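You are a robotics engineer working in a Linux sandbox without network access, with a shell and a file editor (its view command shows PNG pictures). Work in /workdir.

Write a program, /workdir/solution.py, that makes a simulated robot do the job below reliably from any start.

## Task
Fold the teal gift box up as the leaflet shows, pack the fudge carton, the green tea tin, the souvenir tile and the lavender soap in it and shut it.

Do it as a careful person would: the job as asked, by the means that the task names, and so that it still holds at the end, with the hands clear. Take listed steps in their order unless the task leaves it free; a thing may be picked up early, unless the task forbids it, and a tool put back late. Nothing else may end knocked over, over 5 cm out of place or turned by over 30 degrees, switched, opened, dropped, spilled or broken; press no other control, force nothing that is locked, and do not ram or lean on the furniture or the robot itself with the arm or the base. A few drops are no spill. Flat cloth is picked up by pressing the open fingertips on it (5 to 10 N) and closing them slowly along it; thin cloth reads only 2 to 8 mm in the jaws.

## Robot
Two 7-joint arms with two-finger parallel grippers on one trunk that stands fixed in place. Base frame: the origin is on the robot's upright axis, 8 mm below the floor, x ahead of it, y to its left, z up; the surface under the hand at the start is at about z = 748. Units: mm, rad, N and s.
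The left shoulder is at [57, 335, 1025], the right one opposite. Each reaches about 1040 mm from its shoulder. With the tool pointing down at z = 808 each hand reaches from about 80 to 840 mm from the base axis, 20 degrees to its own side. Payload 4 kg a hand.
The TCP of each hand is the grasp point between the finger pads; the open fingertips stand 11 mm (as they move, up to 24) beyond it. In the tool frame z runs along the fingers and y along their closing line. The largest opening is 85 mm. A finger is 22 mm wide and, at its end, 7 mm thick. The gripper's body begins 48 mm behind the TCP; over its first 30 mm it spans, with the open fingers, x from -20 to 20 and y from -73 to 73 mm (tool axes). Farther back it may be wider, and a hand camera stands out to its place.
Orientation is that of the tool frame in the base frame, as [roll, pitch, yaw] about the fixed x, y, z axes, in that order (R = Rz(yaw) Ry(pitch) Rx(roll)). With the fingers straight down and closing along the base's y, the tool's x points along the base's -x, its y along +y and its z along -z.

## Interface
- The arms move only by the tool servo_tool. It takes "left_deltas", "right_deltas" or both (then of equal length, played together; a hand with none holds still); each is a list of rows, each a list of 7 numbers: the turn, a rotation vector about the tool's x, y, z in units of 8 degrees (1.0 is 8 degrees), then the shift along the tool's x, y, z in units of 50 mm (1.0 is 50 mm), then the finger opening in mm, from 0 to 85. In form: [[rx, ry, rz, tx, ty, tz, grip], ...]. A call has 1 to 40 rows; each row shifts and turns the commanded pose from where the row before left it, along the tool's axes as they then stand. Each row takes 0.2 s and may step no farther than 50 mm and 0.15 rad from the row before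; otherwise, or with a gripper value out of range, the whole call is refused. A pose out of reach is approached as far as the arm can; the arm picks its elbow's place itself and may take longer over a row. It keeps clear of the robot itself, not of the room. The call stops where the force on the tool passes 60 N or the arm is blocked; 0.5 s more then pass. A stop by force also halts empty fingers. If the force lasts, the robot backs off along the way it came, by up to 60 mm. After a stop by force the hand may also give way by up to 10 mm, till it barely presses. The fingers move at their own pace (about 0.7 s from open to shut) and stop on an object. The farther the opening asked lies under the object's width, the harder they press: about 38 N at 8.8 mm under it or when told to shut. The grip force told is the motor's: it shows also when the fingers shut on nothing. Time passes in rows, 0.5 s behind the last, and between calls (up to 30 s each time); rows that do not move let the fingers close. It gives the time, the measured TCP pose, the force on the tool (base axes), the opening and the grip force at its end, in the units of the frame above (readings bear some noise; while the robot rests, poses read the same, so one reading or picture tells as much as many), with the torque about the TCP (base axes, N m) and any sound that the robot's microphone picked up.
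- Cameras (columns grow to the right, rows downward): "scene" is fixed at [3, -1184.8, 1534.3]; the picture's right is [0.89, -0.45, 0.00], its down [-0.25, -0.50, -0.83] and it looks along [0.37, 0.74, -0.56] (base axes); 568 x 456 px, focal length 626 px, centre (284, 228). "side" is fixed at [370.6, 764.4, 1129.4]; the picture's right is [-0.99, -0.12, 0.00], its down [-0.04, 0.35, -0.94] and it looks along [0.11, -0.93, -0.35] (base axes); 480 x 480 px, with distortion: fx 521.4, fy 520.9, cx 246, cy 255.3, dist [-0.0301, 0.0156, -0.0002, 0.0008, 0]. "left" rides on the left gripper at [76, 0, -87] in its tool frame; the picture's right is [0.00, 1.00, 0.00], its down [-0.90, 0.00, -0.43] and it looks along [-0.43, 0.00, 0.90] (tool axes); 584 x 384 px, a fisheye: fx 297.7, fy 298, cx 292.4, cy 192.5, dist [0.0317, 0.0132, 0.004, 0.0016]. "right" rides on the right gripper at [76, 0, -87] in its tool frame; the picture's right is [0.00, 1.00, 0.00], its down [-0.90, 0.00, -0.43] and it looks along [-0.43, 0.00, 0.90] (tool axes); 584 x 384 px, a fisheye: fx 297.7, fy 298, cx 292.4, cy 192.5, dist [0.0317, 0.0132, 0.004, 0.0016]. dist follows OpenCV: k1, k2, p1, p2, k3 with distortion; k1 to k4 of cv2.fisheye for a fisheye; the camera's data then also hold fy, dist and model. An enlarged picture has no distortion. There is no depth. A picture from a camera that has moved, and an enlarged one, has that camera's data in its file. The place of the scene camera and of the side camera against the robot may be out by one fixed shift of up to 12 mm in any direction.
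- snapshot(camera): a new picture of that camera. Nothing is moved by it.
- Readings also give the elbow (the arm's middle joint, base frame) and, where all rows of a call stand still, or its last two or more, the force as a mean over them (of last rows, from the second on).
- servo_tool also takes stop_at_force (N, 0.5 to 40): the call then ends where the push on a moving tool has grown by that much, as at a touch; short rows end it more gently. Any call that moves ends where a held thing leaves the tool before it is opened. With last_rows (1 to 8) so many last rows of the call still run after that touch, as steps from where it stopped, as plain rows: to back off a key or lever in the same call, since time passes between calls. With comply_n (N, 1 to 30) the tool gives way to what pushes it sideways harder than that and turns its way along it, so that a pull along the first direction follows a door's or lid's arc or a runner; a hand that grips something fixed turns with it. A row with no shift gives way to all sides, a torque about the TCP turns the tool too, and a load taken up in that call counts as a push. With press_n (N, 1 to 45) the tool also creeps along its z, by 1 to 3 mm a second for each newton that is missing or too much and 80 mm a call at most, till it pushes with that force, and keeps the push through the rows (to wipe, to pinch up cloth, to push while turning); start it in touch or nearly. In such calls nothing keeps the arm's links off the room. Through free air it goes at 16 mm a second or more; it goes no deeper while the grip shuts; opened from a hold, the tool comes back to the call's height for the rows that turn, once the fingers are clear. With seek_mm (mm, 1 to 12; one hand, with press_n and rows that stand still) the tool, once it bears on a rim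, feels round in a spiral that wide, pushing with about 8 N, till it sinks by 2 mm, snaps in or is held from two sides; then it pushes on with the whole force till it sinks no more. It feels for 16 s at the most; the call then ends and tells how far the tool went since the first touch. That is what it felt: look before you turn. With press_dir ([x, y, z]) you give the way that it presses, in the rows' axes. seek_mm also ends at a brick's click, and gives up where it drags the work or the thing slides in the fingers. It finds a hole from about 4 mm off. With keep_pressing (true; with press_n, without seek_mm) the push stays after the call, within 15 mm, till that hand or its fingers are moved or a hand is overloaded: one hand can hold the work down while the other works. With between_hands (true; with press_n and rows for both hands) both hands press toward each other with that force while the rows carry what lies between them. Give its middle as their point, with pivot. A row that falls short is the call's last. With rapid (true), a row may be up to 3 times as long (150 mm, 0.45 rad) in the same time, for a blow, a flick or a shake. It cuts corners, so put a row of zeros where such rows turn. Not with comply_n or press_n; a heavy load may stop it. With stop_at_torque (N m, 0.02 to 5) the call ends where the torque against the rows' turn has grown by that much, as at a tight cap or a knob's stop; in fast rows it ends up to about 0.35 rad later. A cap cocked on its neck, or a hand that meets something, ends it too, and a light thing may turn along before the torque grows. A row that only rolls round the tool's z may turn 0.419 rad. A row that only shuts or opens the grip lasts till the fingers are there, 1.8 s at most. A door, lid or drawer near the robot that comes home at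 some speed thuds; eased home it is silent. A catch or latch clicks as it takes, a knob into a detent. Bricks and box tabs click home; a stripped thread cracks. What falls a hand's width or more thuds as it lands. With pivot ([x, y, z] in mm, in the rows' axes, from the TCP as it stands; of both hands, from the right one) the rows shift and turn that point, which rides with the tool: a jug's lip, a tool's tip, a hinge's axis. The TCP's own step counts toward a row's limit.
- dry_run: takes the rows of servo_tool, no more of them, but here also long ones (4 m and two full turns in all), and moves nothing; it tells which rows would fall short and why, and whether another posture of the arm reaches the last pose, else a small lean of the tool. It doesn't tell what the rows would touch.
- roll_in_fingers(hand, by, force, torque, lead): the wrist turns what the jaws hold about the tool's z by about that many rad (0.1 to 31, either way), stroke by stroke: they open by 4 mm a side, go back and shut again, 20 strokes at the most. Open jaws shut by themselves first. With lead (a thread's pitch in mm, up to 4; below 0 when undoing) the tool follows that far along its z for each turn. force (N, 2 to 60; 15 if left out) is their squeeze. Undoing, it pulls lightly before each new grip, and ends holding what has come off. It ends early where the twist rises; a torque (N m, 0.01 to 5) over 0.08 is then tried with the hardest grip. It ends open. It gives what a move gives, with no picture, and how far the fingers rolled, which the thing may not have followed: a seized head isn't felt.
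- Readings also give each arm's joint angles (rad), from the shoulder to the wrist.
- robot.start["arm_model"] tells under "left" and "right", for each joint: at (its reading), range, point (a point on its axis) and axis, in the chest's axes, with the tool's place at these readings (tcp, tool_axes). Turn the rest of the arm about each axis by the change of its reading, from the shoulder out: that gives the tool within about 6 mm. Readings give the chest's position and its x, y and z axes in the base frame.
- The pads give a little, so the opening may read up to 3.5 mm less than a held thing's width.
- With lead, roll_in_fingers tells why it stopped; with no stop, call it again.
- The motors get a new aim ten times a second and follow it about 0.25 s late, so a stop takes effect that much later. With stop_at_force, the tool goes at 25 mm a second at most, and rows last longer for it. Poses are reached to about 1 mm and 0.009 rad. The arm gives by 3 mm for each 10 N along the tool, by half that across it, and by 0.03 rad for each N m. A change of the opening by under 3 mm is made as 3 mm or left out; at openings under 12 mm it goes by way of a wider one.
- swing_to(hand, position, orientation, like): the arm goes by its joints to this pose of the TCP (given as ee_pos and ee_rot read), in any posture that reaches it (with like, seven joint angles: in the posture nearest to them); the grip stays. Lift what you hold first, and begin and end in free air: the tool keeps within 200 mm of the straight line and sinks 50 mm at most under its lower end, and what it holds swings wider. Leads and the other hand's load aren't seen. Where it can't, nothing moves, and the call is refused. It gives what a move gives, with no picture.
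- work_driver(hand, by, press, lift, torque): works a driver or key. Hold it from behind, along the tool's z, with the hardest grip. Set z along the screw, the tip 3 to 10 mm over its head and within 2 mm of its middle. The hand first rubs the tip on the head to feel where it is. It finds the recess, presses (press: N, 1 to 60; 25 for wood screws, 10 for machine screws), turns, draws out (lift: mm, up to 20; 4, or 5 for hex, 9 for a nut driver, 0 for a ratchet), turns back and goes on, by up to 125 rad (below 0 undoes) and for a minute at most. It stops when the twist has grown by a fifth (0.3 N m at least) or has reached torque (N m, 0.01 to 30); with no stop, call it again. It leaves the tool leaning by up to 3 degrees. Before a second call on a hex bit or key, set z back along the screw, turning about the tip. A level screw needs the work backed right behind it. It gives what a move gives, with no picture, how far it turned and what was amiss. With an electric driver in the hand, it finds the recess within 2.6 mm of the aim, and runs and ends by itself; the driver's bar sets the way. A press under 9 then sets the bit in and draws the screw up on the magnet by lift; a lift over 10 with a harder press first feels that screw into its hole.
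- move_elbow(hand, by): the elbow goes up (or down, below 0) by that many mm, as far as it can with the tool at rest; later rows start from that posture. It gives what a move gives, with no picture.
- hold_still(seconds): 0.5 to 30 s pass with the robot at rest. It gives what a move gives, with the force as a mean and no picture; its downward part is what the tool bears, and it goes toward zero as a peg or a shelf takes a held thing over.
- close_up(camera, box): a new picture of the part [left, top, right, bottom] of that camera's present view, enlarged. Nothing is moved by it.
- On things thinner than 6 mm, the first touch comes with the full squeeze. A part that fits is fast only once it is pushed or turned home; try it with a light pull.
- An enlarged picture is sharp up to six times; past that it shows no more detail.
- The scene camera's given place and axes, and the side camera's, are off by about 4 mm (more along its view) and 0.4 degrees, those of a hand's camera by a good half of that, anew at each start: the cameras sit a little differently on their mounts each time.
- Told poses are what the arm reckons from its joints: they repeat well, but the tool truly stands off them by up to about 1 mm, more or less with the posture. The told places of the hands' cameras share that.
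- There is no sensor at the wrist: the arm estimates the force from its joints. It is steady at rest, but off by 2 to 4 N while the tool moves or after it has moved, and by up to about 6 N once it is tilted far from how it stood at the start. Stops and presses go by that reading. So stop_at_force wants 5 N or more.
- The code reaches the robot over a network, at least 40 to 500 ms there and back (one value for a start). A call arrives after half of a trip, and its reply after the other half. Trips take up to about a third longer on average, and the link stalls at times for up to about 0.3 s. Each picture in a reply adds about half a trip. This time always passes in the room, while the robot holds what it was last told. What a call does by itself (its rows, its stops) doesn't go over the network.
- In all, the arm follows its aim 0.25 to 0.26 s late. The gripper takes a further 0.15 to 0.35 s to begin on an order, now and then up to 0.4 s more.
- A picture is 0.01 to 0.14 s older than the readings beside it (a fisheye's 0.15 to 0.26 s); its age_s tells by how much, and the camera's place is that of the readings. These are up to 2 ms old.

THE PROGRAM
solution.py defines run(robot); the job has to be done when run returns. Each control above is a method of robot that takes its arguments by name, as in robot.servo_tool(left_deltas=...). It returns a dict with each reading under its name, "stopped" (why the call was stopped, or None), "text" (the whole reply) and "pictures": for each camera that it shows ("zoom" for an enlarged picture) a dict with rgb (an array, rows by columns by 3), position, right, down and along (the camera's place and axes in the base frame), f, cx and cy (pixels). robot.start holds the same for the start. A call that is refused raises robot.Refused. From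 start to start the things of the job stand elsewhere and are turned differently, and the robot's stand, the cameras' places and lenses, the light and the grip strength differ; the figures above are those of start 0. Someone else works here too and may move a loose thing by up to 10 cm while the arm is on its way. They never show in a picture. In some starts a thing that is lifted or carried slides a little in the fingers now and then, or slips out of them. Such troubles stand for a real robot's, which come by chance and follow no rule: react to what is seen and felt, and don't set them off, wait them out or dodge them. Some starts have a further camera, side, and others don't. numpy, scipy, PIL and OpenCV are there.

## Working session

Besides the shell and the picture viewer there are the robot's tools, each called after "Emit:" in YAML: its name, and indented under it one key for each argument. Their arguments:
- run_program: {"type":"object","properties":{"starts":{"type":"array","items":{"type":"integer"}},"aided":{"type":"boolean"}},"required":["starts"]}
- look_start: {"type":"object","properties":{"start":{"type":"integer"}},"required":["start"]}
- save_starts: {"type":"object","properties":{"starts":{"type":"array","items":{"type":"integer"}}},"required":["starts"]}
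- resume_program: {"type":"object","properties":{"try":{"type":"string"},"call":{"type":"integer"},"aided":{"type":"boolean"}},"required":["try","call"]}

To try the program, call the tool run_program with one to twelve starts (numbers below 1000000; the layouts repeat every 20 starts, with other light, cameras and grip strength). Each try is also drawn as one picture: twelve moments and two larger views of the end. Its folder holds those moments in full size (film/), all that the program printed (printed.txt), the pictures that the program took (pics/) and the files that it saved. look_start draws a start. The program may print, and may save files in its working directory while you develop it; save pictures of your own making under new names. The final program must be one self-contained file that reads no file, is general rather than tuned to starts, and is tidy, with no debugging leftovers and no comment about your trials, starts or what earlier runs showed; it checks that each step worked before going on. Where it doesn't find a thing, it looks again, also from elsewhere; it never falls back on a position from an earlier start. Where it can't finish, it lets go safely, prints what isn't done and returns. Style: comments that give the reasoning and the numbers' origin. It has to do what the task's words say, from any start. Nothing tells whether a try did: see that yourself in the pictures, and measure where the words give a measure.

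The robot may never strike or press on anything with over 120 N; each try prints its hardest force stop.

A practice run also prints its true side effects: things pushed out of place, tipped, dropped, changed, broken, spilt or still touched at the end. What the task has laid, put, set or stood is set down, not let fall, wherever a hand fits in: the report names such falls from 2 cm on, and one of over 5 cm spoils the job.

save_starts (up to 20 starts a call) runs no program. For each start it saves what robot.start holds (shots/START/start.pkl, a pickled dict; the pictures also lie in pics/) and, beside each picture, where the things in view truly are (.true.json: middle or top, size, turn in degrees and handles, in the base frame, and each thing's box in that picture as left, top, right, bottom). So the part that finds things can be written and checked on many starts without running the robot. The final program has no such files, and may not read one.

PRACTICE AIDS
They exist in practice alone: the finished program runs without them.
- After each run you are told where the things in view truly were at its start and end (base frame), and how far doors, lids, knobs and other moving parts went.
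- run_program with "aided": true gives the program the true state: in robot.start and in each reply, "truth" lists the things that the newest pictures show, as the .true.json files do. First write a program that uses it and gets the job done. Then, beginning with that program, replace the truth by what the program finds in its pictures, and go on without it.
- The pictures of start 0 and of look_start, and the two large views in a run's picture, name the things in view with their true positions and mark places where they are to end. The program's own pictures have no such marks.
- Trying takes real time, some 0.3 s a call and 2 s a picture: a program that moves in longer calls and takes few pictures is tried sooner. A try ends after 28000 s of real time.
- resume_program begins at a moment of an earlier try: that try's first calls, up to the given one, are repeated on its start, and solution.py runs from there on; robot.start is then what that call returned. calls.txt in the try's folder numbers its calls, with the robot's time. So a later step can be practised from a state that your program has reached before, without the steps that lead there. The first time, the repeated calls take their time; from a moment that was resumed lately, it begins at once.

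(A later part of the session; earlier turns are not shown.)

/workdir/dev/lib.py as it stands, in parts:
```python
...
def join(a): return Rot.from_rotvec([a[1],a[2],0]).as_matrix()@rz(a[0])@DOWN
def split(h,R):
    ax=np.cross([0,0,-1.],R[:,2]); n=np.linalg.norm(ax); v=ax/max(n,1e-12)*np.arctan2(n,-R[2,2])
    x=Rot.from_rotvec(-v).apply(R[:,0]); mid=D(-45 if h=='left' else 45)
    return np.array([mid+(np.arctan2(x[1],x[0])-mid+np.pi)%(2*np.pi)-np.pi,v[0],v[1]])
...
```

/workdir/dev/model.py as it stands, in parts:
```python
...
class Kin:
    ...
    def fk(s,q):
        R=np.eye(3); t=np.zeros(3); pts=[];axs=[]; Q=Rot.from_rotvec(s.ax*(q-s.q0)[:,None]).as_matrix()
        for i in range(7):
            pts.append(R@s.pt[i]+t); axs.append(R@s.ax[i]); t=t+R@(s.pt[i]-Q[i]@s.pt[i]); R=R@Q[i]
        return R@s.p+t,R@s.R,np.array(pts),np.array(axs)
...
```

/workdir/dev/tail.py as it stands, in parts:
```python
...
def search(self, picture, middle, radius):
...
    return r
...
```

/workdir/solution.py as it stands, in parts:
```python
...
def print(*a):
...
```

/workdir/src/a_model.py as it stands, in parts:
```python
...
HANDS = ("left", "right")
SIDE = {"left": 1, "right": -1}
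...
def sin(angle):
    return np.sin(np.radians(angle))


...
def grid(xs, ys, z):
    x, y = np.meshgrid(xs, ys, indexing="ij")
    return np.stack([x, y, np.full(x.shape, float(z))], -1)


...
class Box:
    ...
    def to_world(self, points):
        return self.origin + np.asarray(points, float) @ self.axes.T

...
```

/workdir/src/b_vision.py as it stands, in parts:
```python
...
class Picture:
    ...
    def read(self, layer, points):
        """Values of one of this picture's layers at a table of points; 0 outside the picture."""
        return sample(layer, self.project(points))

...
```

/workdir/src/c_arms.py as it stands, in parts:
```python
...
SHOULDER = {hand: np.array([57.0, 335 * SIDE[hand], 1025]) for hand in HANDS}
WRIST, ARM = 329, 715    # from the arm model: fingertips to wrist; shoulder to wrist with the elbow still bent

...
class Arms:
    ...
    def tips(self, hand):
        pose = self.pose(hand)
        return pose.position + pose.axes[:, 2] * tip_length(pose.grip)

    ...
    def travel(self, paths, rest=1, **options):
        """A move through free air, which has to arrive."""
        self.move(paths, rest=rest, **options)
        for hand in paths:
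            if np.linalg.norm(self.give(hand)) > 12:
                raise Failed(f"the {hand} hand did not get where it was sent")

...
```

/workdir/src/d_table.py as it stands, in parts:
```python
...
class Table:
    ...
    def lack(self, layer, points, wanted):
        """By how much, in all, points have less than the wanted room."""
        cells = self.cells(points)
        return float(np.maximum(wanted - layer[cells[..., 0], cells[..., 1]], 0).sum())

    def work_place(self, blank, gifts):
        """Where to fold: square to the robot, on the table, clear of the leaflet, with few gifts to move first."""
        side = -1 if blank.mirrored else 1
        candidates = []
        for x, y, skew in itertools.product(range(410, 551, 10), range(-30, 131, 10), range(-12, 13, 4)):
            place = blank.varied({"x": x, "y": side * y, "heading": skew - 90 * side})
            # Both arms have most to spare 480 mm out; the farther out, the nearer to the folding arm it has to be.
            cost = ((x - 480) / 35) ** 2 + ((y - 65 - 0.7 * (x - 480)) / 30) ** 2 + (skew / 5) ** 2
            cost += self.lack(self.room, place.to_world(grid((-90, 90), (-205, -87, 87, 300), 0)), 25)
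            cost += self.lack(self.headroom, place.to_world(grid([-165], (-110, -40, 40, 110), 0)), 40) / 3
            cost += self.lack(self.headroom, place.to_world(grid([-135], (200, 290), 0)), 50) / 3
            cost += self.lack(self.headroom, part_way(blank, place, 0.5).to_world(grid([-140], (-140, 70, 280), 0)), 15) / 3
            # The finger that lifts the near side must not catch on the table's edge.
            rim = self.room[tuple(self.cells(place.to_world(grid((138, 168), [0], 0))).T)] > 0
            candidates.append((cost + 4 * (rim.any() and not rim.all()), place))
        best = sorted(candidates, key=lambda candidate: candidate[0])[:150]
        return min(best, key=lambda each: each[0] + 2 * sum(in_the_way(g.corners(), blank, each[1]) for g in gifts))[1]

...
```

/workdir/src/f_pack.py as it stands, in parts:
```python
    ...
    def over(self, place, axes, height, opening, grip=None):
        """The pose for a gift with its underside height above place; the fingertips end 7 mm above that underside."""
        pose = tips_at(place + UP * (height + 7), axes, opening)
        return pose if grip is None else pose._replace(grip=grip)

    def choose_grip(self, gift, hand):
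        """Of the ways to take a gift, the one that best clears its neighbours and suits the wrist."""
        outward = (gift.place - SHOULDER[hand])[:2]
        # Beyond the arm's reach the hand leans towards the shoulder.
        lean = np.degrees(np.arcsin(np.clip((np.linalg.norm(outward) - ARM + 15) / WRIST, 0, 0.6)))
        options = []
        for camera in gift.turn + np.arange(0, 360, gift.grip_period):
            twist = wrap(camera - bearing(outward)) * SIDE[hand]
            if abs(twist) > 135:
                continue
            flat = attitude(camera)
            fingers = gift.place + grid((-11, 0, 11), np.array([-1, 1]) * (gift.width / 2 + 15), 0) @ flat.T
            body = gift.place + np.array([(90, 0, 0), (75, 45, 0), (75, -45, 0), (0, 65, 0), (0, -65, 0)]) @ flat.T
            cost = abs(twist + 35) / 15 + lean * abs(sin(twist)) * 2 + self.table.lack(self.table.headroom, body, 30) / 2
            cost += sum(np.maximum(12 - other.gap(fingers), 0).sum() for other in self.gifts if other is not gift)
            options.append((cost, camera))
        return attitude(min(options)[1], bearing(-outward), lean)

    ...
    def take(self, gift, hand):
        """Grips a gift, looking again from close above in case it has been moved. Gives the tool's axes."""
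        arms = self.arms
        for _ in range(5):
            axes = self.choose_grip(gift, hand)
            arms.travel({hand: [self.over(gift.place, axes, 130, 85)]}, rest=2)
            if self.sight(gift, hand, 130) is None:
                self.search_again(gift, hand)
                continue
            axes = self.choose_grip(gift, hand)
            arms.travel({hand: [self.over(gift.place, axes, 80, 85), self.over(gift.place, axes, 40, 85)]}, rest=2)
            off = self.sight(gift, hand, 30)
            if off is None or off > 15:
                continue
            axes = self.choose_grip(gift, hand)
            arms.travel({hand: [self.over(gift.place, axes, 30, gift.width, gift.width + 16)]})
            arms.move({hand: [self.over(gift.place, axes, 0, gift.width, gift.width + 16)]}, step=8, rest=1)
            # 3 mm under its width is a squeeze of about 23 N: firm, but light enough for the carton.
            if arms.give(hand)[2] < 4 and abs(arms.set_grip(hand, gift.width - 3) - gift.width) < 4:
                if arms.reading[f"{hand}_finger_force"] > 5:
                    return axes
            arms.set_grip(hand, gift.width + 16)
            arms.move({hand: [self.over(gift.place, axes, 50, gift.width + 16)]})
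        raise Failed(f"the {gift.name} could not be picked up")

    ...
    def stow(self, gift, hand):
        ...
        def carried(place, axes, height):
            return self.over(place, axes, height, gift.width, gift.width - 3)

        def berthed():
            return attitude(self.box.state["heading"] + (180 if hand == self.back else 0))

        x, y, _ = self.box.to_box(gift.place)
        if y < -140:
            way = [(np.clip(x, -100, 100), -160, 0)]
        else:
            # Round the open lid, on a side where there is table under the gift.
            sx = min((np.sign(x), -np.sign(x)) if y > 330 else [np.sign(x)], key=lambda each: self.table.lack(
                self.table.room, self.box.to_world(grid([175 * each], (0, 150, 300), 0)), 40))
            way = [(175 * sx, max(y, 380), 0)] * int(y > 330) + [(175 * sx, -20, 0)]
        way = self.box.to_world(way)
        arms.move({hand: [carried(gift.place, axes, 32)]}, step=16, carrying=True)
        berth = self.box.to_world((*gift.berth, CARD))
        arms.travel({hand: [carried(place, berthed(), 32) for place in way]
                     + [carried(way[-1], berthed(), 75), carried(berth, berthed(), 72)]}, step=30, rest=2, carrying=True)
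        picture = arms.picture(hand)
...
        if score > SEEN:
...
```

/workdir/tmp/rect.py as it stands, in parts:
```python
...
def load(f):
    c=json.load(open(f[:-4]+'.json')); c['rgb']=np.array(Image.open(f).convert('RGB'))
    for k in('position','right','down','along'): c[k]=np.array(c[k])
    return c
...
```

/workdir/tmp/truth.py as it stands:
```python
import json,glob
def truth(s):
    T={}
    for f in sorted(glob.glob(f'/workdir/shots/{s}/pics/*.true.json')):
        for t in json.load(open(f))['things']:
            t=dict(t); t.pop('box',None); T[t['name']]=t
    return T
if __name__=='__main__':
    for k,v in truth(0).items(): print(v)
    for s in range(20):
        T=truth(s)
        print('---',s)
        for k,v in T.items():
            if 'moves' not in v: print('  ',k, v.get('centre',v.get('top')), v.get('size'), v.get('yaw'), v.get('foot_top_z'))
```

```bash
        held = arms.tips(hand) - UP * 7
        score, place, _ = gift.search(picture, held, 25)
        if score > SEEN:
            berth[:2] -= (place - held)[:2]
        self.set_down(gift, hand, berth, berthed())
        gift.place, gift.turn = self.box.to_world((*gift.berth, CARD)), self.box.state["heading"]
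        arms.travel({hand: [arms.raised(hand, self.box.state["z"] + (320 if hand == self.back else 160))]}, rest=0)

    # ------------------------------------------------------------------------------------------ shutting

    def shut(self):
        """The back hand folds back wall and lid over between its fingers; the front hand tucks the flap in."""
        arms = self.arms

        def fingers(y, z, lean=35):
            return self.at((0, y, z), attitude(-90, -90, lean), 60, FINGER_SIDE)

        def on_flap(lid, droop):
            crease = np.array([HALF_Y - LID * cos(lid), WALL + CARD / 2 + LID * sin(lid)])
            return fingers(*(crease - 33 * np.array([cos(droop), sin(droop)])), 25)

        def astride(y, lean, z=30):
            return self.at((0, y - 42.5 * cos(lean), z + 42.5 * sin(lean)), attitude(180, 90, lean), 85)

        self.look(self.front, self.viewpoint(0, -190, -90, tilt=0))
        # The front hand first stands against the front wall, or the push from behind would slide the box.
        arms.travel({self.front: [fingers(-105, 100, 10), fingers(-100, 48), fingers(-89, 45)],
                     self.back: [astride(390, 30, 250), astride(360, 60, 80)]}, rest=0)
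        arms.travel({self.back: [astride(300, 60)]}, rest=0)
        arms.move({self.back: [astride(130, 60)]}, step=15)
        arms.move({self.back: [astride(100, 57), astride(88, 55), astride(88, 42)]}, step=5, turn=3.5)
        arms.travel({self.front: [fingers(-125, 50), fingers(-125, 125, 25), on_flap(25, 0)]}, rest=0)
        arms.move({self.front: [on_flap(25, droop) for droop in (30, 50, 70, 90)]}, step=6)
        arms.move({self.front: [on_flap(13.7, 90)], self.back: [astride(88, 31)]}, step=5)
        arms.move({self.back: [astride(88, 24)]}, turn=2.3)
        arms.move({self.front: [fingers(-100, 66, 25), fingers(-100, 110, 20), fingers(-55, 110, 10)]})
        arms.move({self.front: [fingers(-55, 58, 10)]}, step=6)
        arms.move({self.back: [astride(130, 24, 80), astride(200, 24, 150)]})
        arms.wait(6)
        arms.move({self.front: [fingers(-55, 90, 10)]}, step=15)
        self.box.state.update({"back wall": 89, "lid": 91, "flap": 88})
        self.stand_by(self.back)
        self.look(self.front, self.viewpoint(0, -190, -90, tilt=0), {"lid": range(40, 96, 5)})
        self.stand_by(self.front)

    def let_go(self):
        for hand in HANDS:
            self.arms.set_grip(hand, min(self.arms.pose(hand).grip + 20, 85))


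def run(robot):
    job = Job(robot)
    steps = job.steps()
    for index, (_, step) in enumerate(steps):
        try:
            step()
        except (Failed, robot.Refused) as reason:
            print(f"Stopped, because {reason}. Not done: " + "; ".join(name for name, _ in steps[index:]) + ".")
            job.let_go()
            return
    print("The box is folded, packed and shut.")
E
cat > dev/tail.py <<'E'

# ================= development wrapper (not part of the final program)
import builtins, sys, pickle, glob, traceback
np.set_printoptions(suppress=True, precision=1, linewidth=220)
def print(*a):
    if __name__ == 'lib': return builtins.print(*a)
    with open('log.txt', 'a') as f: builtins.print(*a, file=f)
DEV = dict(T={}, n=0, job=None, hist=[], pics=[], seen={})
def short(k): return ''.join(w[0] for w in k.split())
def tname(k):
    job = DEV['job']; m = job.box is not None and job.box.mirrored
    k = k.replace('teal gift box ', '').replace('lid wing', 'wing').replace('lid flap', 'flap')
    return k.replace('left', 'near' if m else 'far').replace('right', 'far' if m else 'near')
class Spy:
    def __init__(s, robot): s.r = robot; s.start = robot.start; s.Refused = robot.Refused; s.note(robot.start)
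    def note(s, r):
        for t in r.get('truth') or []: DEV['T'][t['name']] = t
        for l in r.get('text', '').split('\n'):
            if l.startswith(('heard', 'stopped')) or 'reach' in l or 'limit' in l: print('   NOTE', l[:110])
        return r
    def __getattr__(s, k):
        def call(**kw): DEV['n'] += 1; return s.note(getattr(s.r, k)(**kw))
        return call
def where():
    fs = [f for f in traceback.extract_stack() if hasattr(Job, f.name) and f.name not in ('look', 'locate', '__init__')]
    return f'{fs[-1].name}:{fs[-1].lineno}' if fs else ''
def boxerr(box):
    b = DEV['T'].get('teal gift box')
    if not b or box is None: return ''
    e = box.to_box([*b['centre'][:2], b['foot_top_z'][0]])
    return 'true(%.0f,%.0f,%.0f %.1f°%s)' % (*e, wrap(b['yaw'] + 90 - box.state['heading']), ' t%d' % b['tilt'] if b['tilt'] else '')
def angles():
    o = ''
    for k, v in sorted(DEV['T'].items()):
        if 'now' in v and abs(v['now'] - DEV['seen'].get(k, 0)) > 1.2: DEV['seen'][k] = v['now']; o += f" {short(tname(k)) if 'wing' not in k else tname(k)[0] + 'W'}={v['now']:.0f}"
    return o
_move = Arms.move
def move(self, paths, **kw):
    try: _move(self, paths, **kw)
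    finally:
        box = DEV['job'].box; t = ''
        if __name__ == 'lib': self.robot.r.flush(where(), box)
        elif box is not None:
            for h in paths: t += ' %s %.0f,%.0f,%.0f g%.0f,%.0f,%.0f F%.0f,%.0f,%.0f w%.1f' % (h[0], *box.to_box(self.tips(h)), *(self.give(h) @ box.axes), *(np.array(self.reading[h + '_contact_force']) @ box.axes), self.pose(h).grip)
            print(f"#{DEV['n']} {self.reading['time']:.0f}s {where()}{t} |{angles()} {boxerr(box)}".replace('-0,', '0,').replace('-0 ', '0 '))
Arms.move = move
_picture = Arms.picture
def picture(self, camera):
    p = _picture(self, camera); job = DEV['job']
    if __name__ != 'lib':
        pickle.dump(dict(data=p.data, mount=p.mount.copy(), where=where(), T=dict(DEV['T']), state=job.box and dict(job.box.state), cam=camera), open('p%03d.pkl' % DEV['n'], 'wb'))
    return p
Arms.picture = picture
_fit = fit_box
def fit_box(box, pictures, spreads, *a, **kw):
    b, n = _fit(box, pictures, spreads, *a, **kw)
    print(f"  FIT #{DEV['n']} {where()} n={n}", ' '.join(f'{short(k)}={b.state[k]:.1f}' for k in spreads), boxerr(b), angles(), *kw.get('mounts', ()))
    return b, n
_search = Gift.search
def search(self, picture, middle, radius):
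    r = _search(self, picture, middle, radius); t = DEV['T'].get(self.name)
    if r[0] > .5 or radius < 200: print(f'  SEE {self.name} r{radius} {r[0]:.2f}', r[1], 'true', t and r[0] and np.array([*t['centre'][:2], t['foot_top_z'][0]]) - r[1])
    return r
Gift.search = search
def key(r): return (round(r['time'], 1), tuple(r['left_ee_pos']), tuple(r['right_ee_pos']))
def run(robot):
    job = DEV['job'] = Job(Spy(robot)); first = 0; arms = job.arms
    if robot.start['time'] > 0:
        for f in sorted(glob.glob('/workdir/runs/*/steps.pkl'))[::-1]:
            v = [v for k, v in pickle.load(open(f, 'rb')) if k[1:] == key(robot.start)[1:] and abs(k[0] - robot.start['time']) < 4]
            if v:
                first, DEV['n'], aim, mounts, state, gifts, table, T = v[0]; DEV['T'] = {**T, **DEV['T']}
                arms.aim = {h: Pose(*p) for h, p in aim.items()}; arms.mounts.update(mounts)
                job.box = Box(0, 0, 0, state['heading']).varied(state); job.front, job.back = HANDS[::-1] if job.box.mirrored else HANDS
                for g, (p, t) in zip(job.gifts, gifts): g.place, g.turn = p, t
                job.table = Table.__new__(Table); job.table.__dict__.update(table); print('restored', f, first); break
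        else: return print('no saved state')
    for i, (name, step) in enumerate(job.steps()):
        if i < first or i > LAST: continue
        print(f"== STEP {i} {name} after call {DEV['n']} t={arms.reading['time']:.0f}")
        try: step()
        except (Failed, robot.Refused) as e:
            print('FAILED', name, e)
            if __name__ != 'lib':
                for c in ('scene', 'left', 'right'): arms.picture(c)
                print(angles(), arms.reading['left_joint angles'], arms.reading['right_joint angles'])
            return
        except Exception: return print('CRASH', traceback.format_exc())
        if __name__ == 'lib': continue
        DEV['hist'].append((key(arms.reading), (i + 1, DEV['n'], {h: tuple(p) for h, p in arms.aim.items()}, {k: v.copy() for k, v in arms.mounts.items()}, dict(job.box.state), [(g.place, g.turn) for g in job.gifts], job.table.__dict__, dict(DEV['T']))))
        pickle.dump(DEV['hist'], open('steps.pkl', 'wb'))
    print('DONE', f"t={arms.reading['time']:.0f} call {DEV['n']}")
E
cat > build.sh <<'E'
#!/bin/bash
# ./build.sh        -> final program ;  ./build.sh N -> with dev wrapper, runs steps 0..N
cd /workdir; cat src/*.py > solution.py
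[ -n "$1" ] && { cat dev/tail.py; echo "LAST = $1"; } >> solution.py
python3 -m py_compile solution.py
E
chmod +x build.sh
cat > dev/mock2.py <<'E'
# kinematic dry run of solution.py (dev build): python3 dev/mock2.py START...
import sys,json; sys.path[:0]=['/workdir/dev','/workdir/tmp']
from mock import *
class Mock2(Mock):
    pend=0
    def swing_to(s,hand,position,orientation,like):
        s.c[hand]=(np.array(position),Rot.from_euler('xyz',orientation).as_matrix()); s.q[hand],e=s.K[hand].ik(like,*s.c[hand],it=40); return s.reply()
    def flush(s,where,box):
        M={}
        for _,_,m in s.log[s.pend:]:
            for k,v in m.items():
                if k not in M or v<M[k]: M[k]=v
        s.pend=len(s.log); lim=dict(hands=15,arms=15,table=20,joint=6,short=-2,leaf=15,box=3); bad={k:v for k,v in M.items() if v[0]<lim[k]}
        if bad: print('   !!',where,' '.join(f'{k}={v[0]}({v[1]})' for k,v in bad.items()))
    def check(s,M,moving):
        Mock.check(s,M,moving); job=ns['DEV']['job']
        if job.table is None: return
        for h in moving:
            p,N=handpts(int(s.w[h])); P=p@s.c[h][1].T+s.c[h][0]; z=P[:,2]-s.z; Q=P-np.outer(z,[.68,0,0]); c=job.table.cells(Q); d=np.where(z<275,job.table.headroom[c[:,0],c[:,1]],99); k=d.argmin()
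            if d[k]<M.get('leaf',(99,))[0]: M['leaf']=(round(float(d[k])),h+':'+N[k])
            if any(f.name=='pack' for f in ns['traceback'].extract_stack()):
                if getattr(s,'bt',None) is None: s.bt=cKDTree(np.vstack([ns['EDGES'][n][0]@R.T+t for n,(R,t) in job.box.placings().items()]))
                d,_=s.bt.query(P,distance_upper_bound=15); k=d.argmin()
                if d[k]-1.5<M.get('box',(99,))[0]: M['box']=(round(d[k]-1.5,1),h+':'+N[k])
for n in map(int,sys.argv[1:]):
    ns={'__name__':'lib'}; exec(open('/workdir/solution.py').read(),ns); m=Mock2(n,quiet=True); T=truth(n); Job=ns['Job']; print('#########',n)
    for h in H: m.K[h].ik=(lambda f:lambda q,P,R,it=12,gain=0:f(q,P,R,it))(m.K[h].ik)
    ns['print']=lambda *a: None if str(a[0]).startswith(('==','  ')) else print(*a)
    def spot(self,g,p): g.place=np.array([*T[g.name]['centre'][:2],m.z]); g.turn=T[g.name]['yaw']; return True
    Job.spot=spot; Job.sight=lambda *a:0
    def locate(self,pictures,panels,*a,**k):
        for k in panels:
            if 'side' in k: self.box.state[k]=89
        return pictures[0]
    Job.locate=locate
    fb=ns['find_blank']; ns['find_blank']=lambda p,z:(ns['DEV']['job'].box or fb(p,m.z)); ns['fit_box']=lambda b,*a,**k:(b,999)
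    ns['Gift'].search=lambda s,p,mid,r:(1,np.array(mid),0)
    def give(self,h):
        f=sys._getframe(1).f_code.co_name
        if f=='slide': return np.array([0,0,7.])
        if f=='hold_base': return np.array([0,0,15.])
        if f=='pry_side': return ns['DEV']['job'].box.axes[:,0]*sys._getframe(1).f_locals['sx']*9
        return np.zeros(3)
    ns['Arms'].give=give
    tp=ns['Arms'].tips; ns['Arms'].tips=lambda s,h:tp(s,h)+(7*ns['UP'] if 'slide' in (sys._getframe(1).f_code.co_name,sys._getframe(2).f_code.co_name) else 0)
    rp=m.reply
    def reply():
        r=rp(); names=[f.name for f in ns['traceback'].extract_stack()]; r['text']='click click'
        for h in H:
            r[h+'_finger_force']=20
            if r[h+'_width']==0: r[h+'_width']=7.5 if {'hold_front_wall','fold_front_wall','lock_inner_wall','fold_lid'}&set(names) else 0
        return r
    m.reply=reply
    wp=ns['Table'].work_place
    def work(s,b,g):
        p=wp(s,b,g); print('work place',[round(p.state[k]) for k in('x','y','heading')],'park',[x.name for x in g if ns['in_the_way'](x.corners(),b,p)]); return p
    ns['Table'].work_place=work
    ns['run'](m)
E
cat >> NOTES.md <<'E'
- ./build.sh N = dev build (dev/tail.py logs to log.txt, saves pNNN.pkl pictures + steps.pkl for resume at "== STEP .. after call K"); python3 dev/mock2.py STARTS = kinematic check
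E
./build.sh 9 && time python3 dev/mock2.py 11
```

```text
######### 11
work place [450, 40, -90] park ['fudge carton', 'souvenir tile']
FAILED laying the blank ready the table is not at the height that the cameras gave
real	0m1.757s
user	0m1.750s
sys	0m0.111s
```

```bash
cd /workdir && sed -i "s/if f=='slide': return/if f in('slide','<genexpr>'): return/" dev/mock2.py && time (python3 dev/mock2.py 11 12 > tmp/a.txt 2>&1 & python3 dev/mock2.py 5 10 > tmp/b.txt 2>&1; wait); cat tmp/a.txt tmp/b.txt | cut -c1-150
```

```text
######### 11
work place [450, 40, -90] park ['fudge carton', 'souvenir tile']
   !! hold_base:799 table=12.0(right:inner)
CRASH Traceback (most recent call last):
  File "<string>", line 1352, in run
  File "<string>", line 813, in fold_sides
  File "<string>", line 840, in pry_side
  File "<string>", line 555, in travel
  File "<string>", line 1310, in move
  File "<string>", line 534, in move
  File "<string>", line 1293, in call
  File "/workdir/dev/mock.py", line 49, in servo_tool
    lim=dict(hands=18,arms=25,table=25,joint=8,box=5,short=0); bad={k:v for k,v in M.items() if v[0]<lim[k]}
                                                                                                     ~~~^^^
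KeyError: 'leaf'

######### 12
work place [440, -70, 90] park ['fudge carton', 'green tea tin']
   !! hold_base:799 table=12.0(left:inner)
CRASH Traceback (most recent call last):
  File "<string>", line 1352, in run
  File "<string>", line 813, in fold_sides
  File "<string>", line 840, in pry_side
  File "<string>", line 555, in travel
  File "<string>", line 1310, in move
  File "<string>", line 534, in move
  File "<string>", line 1293, in call
  File "/workdir/dev/mock.py", line 49, in servo_tool
    lim=dict(hands=18,arms=25,table=25,joint=8,box=5,short=0); bad={k:v for k,v in M.items() if v[0]<lim[k]}
                                                                                                     ~~~^^^
KeyError: 'leaf'

######### 5
work place [520, 90, -90] park ['fudge carton', 'green tea tin', 'souvenir tile']
CRASH Traceback (most recent call last):
  File "<string>", line 1352, in run
  File "<string>", line 750, in lay_ready
  File "<string>", line 1156, in set_aside
  File "<string>", line 555, in travel
  File "<string>", line 1310, in move
  File "<string>", line 534, in move
  File "<string>", line 1293, in call
  File "/workdir/dev/mock.py", line 49, in servo_tool
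    lim=dict(hands=18,arms=25,table=25,joint=8,box=5,short=0); bad={k:v for k,v in M.items() if v[0]<lim[k]}
                                                                                                     ~~~^^^
KeyError: 'leaf'

######### 10
work place [410, 20, -86] park ['fudge carton']
   !! hold_base:799 table=12.0(right:inner)
CRASH Traceback (most recent call last):
  File "<string>", line 1352, in run
  File "<string>", line 813, in fold_sides
  File "<string>", line 840, in pry_side
  File "<string>", line 555, in travel
  File "<string>", line 1310, in move
  File "<string>", line 534, in move
  File "<string>", line 1293, in call
  File "/workdir/dev/mock.py", line 49, in servo_tool
    lim=dict(hands=18,arms=25,table=25,joint=8,box=5,short=0); bad={k:v for k,v in M.items() if v[0]<lim[k]}
                                                                                                     ~~~^^^
KeyError: 'leaf'

real	0m3.831s
user	0m6.566s
sys	0m0.266s
```

```bash
cd /workdir && sed -i "s/box=5,short=0)/box=5,short=0,leaf=0)/" dev/mock.py && sed -i 's/table=20,joint=6/table=11,joint=6/' dev/mock2.py && time (python3 dev/mock2.py 11 12 > tmp/a.txt 2>&1 & python3 dev/mock2.py 5 10 > tmp/b.txt 2>&1; wait); cat tmp/a.txt tmp/b.txt | cut -c1-150 | uniq | head -70
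```

```text
######### 11
work place [450, 40, -90] park ['fudge carton', 'souvenir tile']
   !! set_down:1136 box=-0.3(left:foll)
   !! take:1108 joint=0.6(left:q4)
   !! take:1113 joint=0.6(left:q4)
   !! take:1114 joint=0.0(left:q4) short=-9(left)
   !! take:1116 short=-9(left) joint=0.0(left:q4)
   !! stow:1206 joint=0.0(left:q4)
   !! stow:1208 joint=3.5(left:q4)
   !! set_down:1136 box=-0.6(left:foll)
   !! set_down:1136 box=-0.3(left:foll)
   !! set_down:1136 box=0.1(right:foll)
DONE t=527 call 253
######### 12
work place [440, -70, 90] park ['fudge carton', 'green tea tin']
   !! fold_wing:1027 joint=4.9(right:q4)
   !! set_down:1136 box=-0.3(left:foll)
   !! take:1103 box=-1.0(left:pad)
   !! set_down:1136 box=-0.6(left:foll)
   !! stow:1208 leaf=0(left:pad)
   !! set_down:1136 box=-0.3(left:foll)
   !! take:1108 joint=5.3(right:q4)
   !! take:1113 joint=5.4(right:q4)
   !! take:1114 joint=4.0(right:q4)
   !! take:1116 joint=4.0(right:q4)
   !! stow:1206 joint=4.7(right:q4)
   !! stow:1208 joint=5.4(right:q4)
   !! set_down:1136 box=0.1(right:foll)
DONE t=537 call 254
######### 5
work place [520, 90, -90] park ['fudge carton', 'green tea tin', 'souvenir tile']
   !! fold_wing:1027 joint=0.0(left:q4) short=-53(left)
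   !! set_down:1136 box=-0.3(left:foll)
   !! set_down:1136 box=-0.6(left:foll)
   !! set_down:1136 box=-0.3(left:foll)
   !! stow:1208 joint=0.0(right:q4) short=-352(right)
   !! set_down:1136 box=0.1(right:foll)
DONE t=551 call 264
######### 10
work place [410, 20, -86] park ['fudge carton']
   !! fold_wing:1027 joint=1.3(left:q7)
   !! set_down:1136 box=-0.3(left:foll)
   !! set_down:1136 box=-0.6(left:foll)
   !! set_down:1136 box=-0.3(left:foll)
   !! set_down:1136 box=0.1(right:foll)
DONE t=510 call 243
real	0m13.473s
user	0m25.688s
sys	0m0.342s
```

```bash
cd /workdir && python3 - <<'E'
import sys; sys.path[:0]=['dev','tmp']
from model import *
np.set_printoptions(suppress=True,precision=1)
st=pickle.load(open('shots/5/start.pkl','rb')); K=Kin(st,'left')
for q4 in(.035,.2,.35,.5,.7,2.4,2.53):
    p,R,pts,ax=K.fk(np.array([0,0,0,q4,0,0,0.])); print(q4,np.linalg.norm(pts[5]-pts[1]).round(1),np.linalg.norm(p-pts[5]).round(1))
p,R,pts,ax=K.fk(np.zeros(7)); print(np.c_[pts,ax],p)
for s in range(0,20,3):
    st=pickle.load(open(f'shots/{s}/start.pkl','rb')); print(Kin(st,'left').pt[1],Kin(st,'right').pt[1])
E
sed -n 1027p solution.py
```

```text
0.035 735.1 309.5
0.2 731.6 309.5
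0.35 724.2 309.5
0.5 712.8 309.5
0.7 691.6 309.5
2.4 284.3 309.5
2.53 243.6 309.5
[[  59.9  329.9  896.3    0.     0.    -1. ]
 [  59.9  335.3 1024.7   -0.     1.     0. ]
 [  59.9  341.7 1235.1   -0.     0.     1. ]
 [  59.9  335.3 1445.5   -0.     1.    -0. ]
 [  60.   328.9 1653.9   -0.     0.     1. ]
 [  60.   328.7 1759.8   -0.     1.    -0. ]
 [  59.9  328.6 1927.3   -0.     0.     1. ]] [  59.9  328.5 2069.3]
[  57.5  334.7 1024.7] [  56.8 -334.2 1024.7]
[  60.6  335.4 1024.7] [  60.2 -335.3 1024.7]
[  56.   333.7 1024.7] [  62.6 -334.5 1024.7]
[  62.1  335.  1024.7] [  61.  -335.2 1024.7]
[  58.3  335.2 1024.7] [  56.8 -334.4 1024.7]
[  60.4  335.4 1024.7] [  64.  -333.7 1024.7]
[  60.4  335.4 1024.8] [  61.7 -335.2 1024.8]
        arms.travel({hand: [finger(40, 130, 10, 30, 150), finger(66, 40), finger(62, -14)]}, rest=0)
```

```bash
cd /workdir && cat > dev/ed.py <<'E'
import glob
def sub(old,new,count=1):
    hits=[f for f in sorted(glob.glob('/workdir/src/*.py')) if old in open(f).read()]
    assert len(hits)==1,(len(hits),old[:80])
    s=open(hits[0]).read(); assert count==0 or s.count(old)==count,(s.count(old),old[:80]); open(hits[0],'w').write(s.replace(old,new))
def method(name,new,indent='    '):
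    """replace a whole def"""
    import re
    for f in sorted(glob.glob('/workdir/src/*.py')):
        s=open(f).read(); m=re.search(r'^'+indent+r'def '+name+r'\(.*?(?=^ {0,%d}\S|\Z)'%len(indent),s,re.S|re.M)
        if m: open(f,'w').write(s[:m.start()]+(new.strip('\n')+('\n\n' if indent else '\n\n\n') if new else '')+s[m.end():]); return
    raise KeyError(name)
E
cat > show.sh <<'E'
#!/bin/bash
python3 - "$@" <<'P'
import sys,re,glob
s=''.join(open(f).read() for f in sorted(glob.glob('/workdir/src/*.py')))
for n in sys.argv[1:]:
    m=re.search(r'^( {0,4})(def|class) '+n+r'\b',s,re.M); e=re.search(r'^ {0,%d}\S'%len(m.group(1)),s[m.end():].split('\n',1)[1],re.M)
    k=s.index('\n',m.end())+1; print(s[m.start():k+(e.start() if e else 10**9)].rstrip())
P
E
chmod +x show.sh
PYTHONPATH=dev python3 - <<'E'
from ed import *
sub("WRIST, ARM = 329, 715    # from the arm model: fingertips to wrist; shoulder to wrist with the elbow still bent",
"""WRIST = 333    # from the fingertips to the wrist, by the arm model
REACH = (262, 712)    # from the shoulder to the wrist, some 20 mm inside what the elbow's stops allow""")
sub("""        outward = (gift.place - SHOULDER[hand])[:2]
        # Beyond the arm's reach the hand leans towards the shoulder.
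        lean = np.degrees(np.arcsin(np.clip((np.linalg.norm(outward) - ARM + 15) / WRIST, 0, 0.6)))
""","""        outward = (gift.place - SHOULDER[hand])[:2]
        # Too far from the shoulder or too near, the hand leans to keep the wrist within reach, also when lifted.
        distance = np.linalg.norm(outward)
        lean = np.degrees((distance - np.clip(distance, REACH[0], REACH[1] - 15)) / WRIST)
""")
sub("lean * abs(sin(twist)) * 2","abs(lean * sin(twist)) * 2")
sub("""            arms.travel({hand: [self.over(gift.place, axes, 130, 85)]}, rest=2)
""","""            heights = max(130, arms.tips(hand)[2] - gift.place[2] - 30), 130
            arms.travel({hand: [self.over(gift.place, axes, height, 85) for height in heights]}, rest=2)
""")
sub("""            # The finger that lifts the near""","""            # The folding arm's wrist is farthest out, and nearest in, at the lid's wings.
            far, near = np.linalg.norm(place.to_world([(-250, -145, 420), (240, -110, 445)]) - SHOULDER[hand], axis=1)
            cost += (max(far - REACH[1], 0) + max(REACH[0] + 20 - near, 0)) / 2
            # The finger that lifts the near""")
sub("""        side = -1 if blank.mirrored else 1
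""","""        hand = HANDS[blank.mirrored]
        side = SIDE[hand]
""")
sub("(-205, -87, 87, 300), 0)), 25)","(-87, 87, 300), 0)), 20)")
sub("""            sx = min((np.sign(x), -np.sign(x)) if y > 330 else [np.sign(x)], key=lambda each: self.table.lack(
                self.table.room, self.box.to_world(grid([175 * each], (0, 150, 300), 0)), 40))
            way = [(175 * sx, max(y, 380), 0)] * int(y > 330) + [(175 * sx, -20, 0)]
""","""            sx = min((np.sign(x), -np.sign(x)) if y > 330 else [np.sign(x)], key=lambda each: self.table.lack(
                self.table.room, self.box.to_world(grid([170 * each], (90, 200, 330), 0)), 40))
            way = [(170 * sx, 400, 0)] * int(y > 330) + [(170 * sx, 95, 0)]
""")
sub("""                     + [carried(way[-1], berthed(), 75), carried(berth, berthed(), 72)]}, step=30, rest=2, carrying=True)""",
"""                     + [carried(place, berthed(), 75) for place in (way[-1], berth)]}, step=30, rest=2, carrying=True)""")
E
./build.sh 9; (python3 dev/mock2.py 0 1 2 3 4 5 6 7 8 9 > tmp/a.txt 2>&1 & python3 dev/mock2.py 10 11 12 13 14 15 16 17 18 19 > tmp/b.txt 2>&1; wait); cat tmp/a.txt tmp/b.txt | grep -v "set_down.*box=.*foll)$" | grep -v DONE | cut -c1-130 | uniq | tr '\n' ' ' | sed 's/#########/\n/g; s/  */ /g'
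```

```text
 0 work place [460, 50, -90] park ['fudge carton', 'souvenir tile'] !! fold_wing:1032 joint=4.9(left:q7) 
 1 work place [490, -40, 86] park ['fudge carton'] !! take:1110 joint=0.0(left:q4) short=-48(left) 
 2 work place [510, 120, -82] park ['souvenir tile', 'lavender soap'] !! take:1110 leaf=0(right:pad) !! take:1115 leaf=0(right:pad) !! take:1120 leaf=0(right:pad) !! take:1121 leaf=0(right:pad) !! take:1123 leaf=0(right:pad) !! set_aside:1163 leaf=0(right:pad) !! raise_lid:1012 leaf=5(right:cam) !! raise_lid:1014 leaf=5(right:cam) !! raise_lid:1017 leaf=14(right:cam) !! stand_lid:1062 leaf=0(right:cam) !! stand_lid:1063 leaf=0(right:cam) !! stow:1215 joint=0.0(right:q4) leaf=0(right:coup) short=-250(right) !! stow:1224 joint=0.0(right:q4) short=-29(right) !! stand_by:1150 short=-29(right) joint=0.0(right:q4) !! shut:1246 leaf=0(right:cam) !! shut:1247 leaf=0(right:cam) 
 3 work place [490, 70, -90] park [] 
 4 work place [500, 100, -78] park ['green tea tin'] !! take:1121 leaf=11(left:inner) !! raise_lid:1012 leaf=0(right:foll) !! raise_lid:1014 leaf=0(right:coup) !! raise_lid:1017 leaf=0(right:cam) !! stand_lid:1062 leaf=0(right:coup) !! stand_lid:1063 leaf=0(right:cam) !! stand_lid:1065 leaf=0(right:cam) !! take:1115 leaf=0(right:pad) !! take:1120 leaf=0(right:back) !! take:1121 leaf=0(right:back) !! take:1123 leaf=0(right:foll) !! stow:1213 leaf=0(right:foll) !! stow:1215 joint=0.0(right:q4) leaf=0(right:back) short=-110(right) !! shut:1246 leaf=0(right:cam) !! shut:1247 leaf=0(right:foll) 
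 5 work place [500, 40, -86] park ['green tea tin', 'souvenir tile'] !! take:1110 joint=0.0(left:q4) short=-173(left) 
 6 work place [470, 60, -90] park ['lavender soap'] !! stow:1215 leaf=10(right:back) 
 7 work place [450, 50, -90] park ['souvenir tile'] 
 8 work place [480, 60, -90] park ['fudge carton', 'green tea tin'] !! take:1115 joint=4.9(left:q4) !! take:1120 joint=5.0(left:q4) !! take:1121 joint=3.8(left:q4) !! take:1123 joint=3.8(left:q4) !! set_aside:1163 joint=4.3(left:q4) !! stow:1215 leaf=0(right:back) 
 9 work place [510, 100, -86] park ['souvenir tile'] !! take:1110 joint=0.0(left:q4) short=-253(left) !! stow:1215 leaf=0(right:pad) 
 10 work place [410, 20, -90] park ['fudge carton'] !! fold_wing:1032 joint=0.8(left:q7) 
 11 work place [450, 40, -90] park ['fudge carton', 'souvenir tile'] !! take:1115 joint=4.3(left:q4) !! take:1120 joint=4.5(left:q4) !! take:1121 joint=3.3(left:q4) !! take:1123 joint=3.3(left:q4) !! set_aside:1163 joint=3.8(left:q4) 
 12 work place [430, -10, 86] park ['fudge carton', 'green tea tin'] !! take:1110 short=-92(left) !! take:1115 joint=5.3(right:q4) !! take:1120 joint=5.4(right:q4) !! take:1121 joint=4.1(right:q4) !! take:1123 joint=4.1(right:q4) !! stow:1213 joint=4.7(right:q4) !! stow:1215 joint=4.6(right:q4) 
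 13 work place [460, 90, -78] park ['lavender soap'] !! fold_wing:1032 joint=4.7(left:q7) !! stow:1215 leaf=0(right:pad) 
 14 work place [490, 70, -90] park ['souvenir tile'] 
 15 work place [470, 90, -82] park ['green tea tin', 'lavender soap'] !! take:1121 leaf=5(left:pad) !! take:1123 leaf=10(left:back) !! stow:1215 leaf=0(right:pad) 
 16 work place [510, 60, -86] park ['green tea tin', 'souvenir tile'] 
 17 work place [500, 130, -86] park ['souvenir tile', 'lavender soap'] !! raise_lid:1012 leaf=14(right:cam) !! raise_lid:1014 leaf=14(right:cam) !! stand_lid:1062 leaf=0(right:cam) !! stow:1215 leaf=0(right:pad) 
 18 work place [480, 70, -90] park [] !! stow:1215 joint=5.3(right:q4) 
 19 work place [490, -70, 90] park [] !! take:1110 joint=0.0(left:q4) short=-228(left) !! take:1110 joint=0.0(left:q4) short=-161(left) 
```

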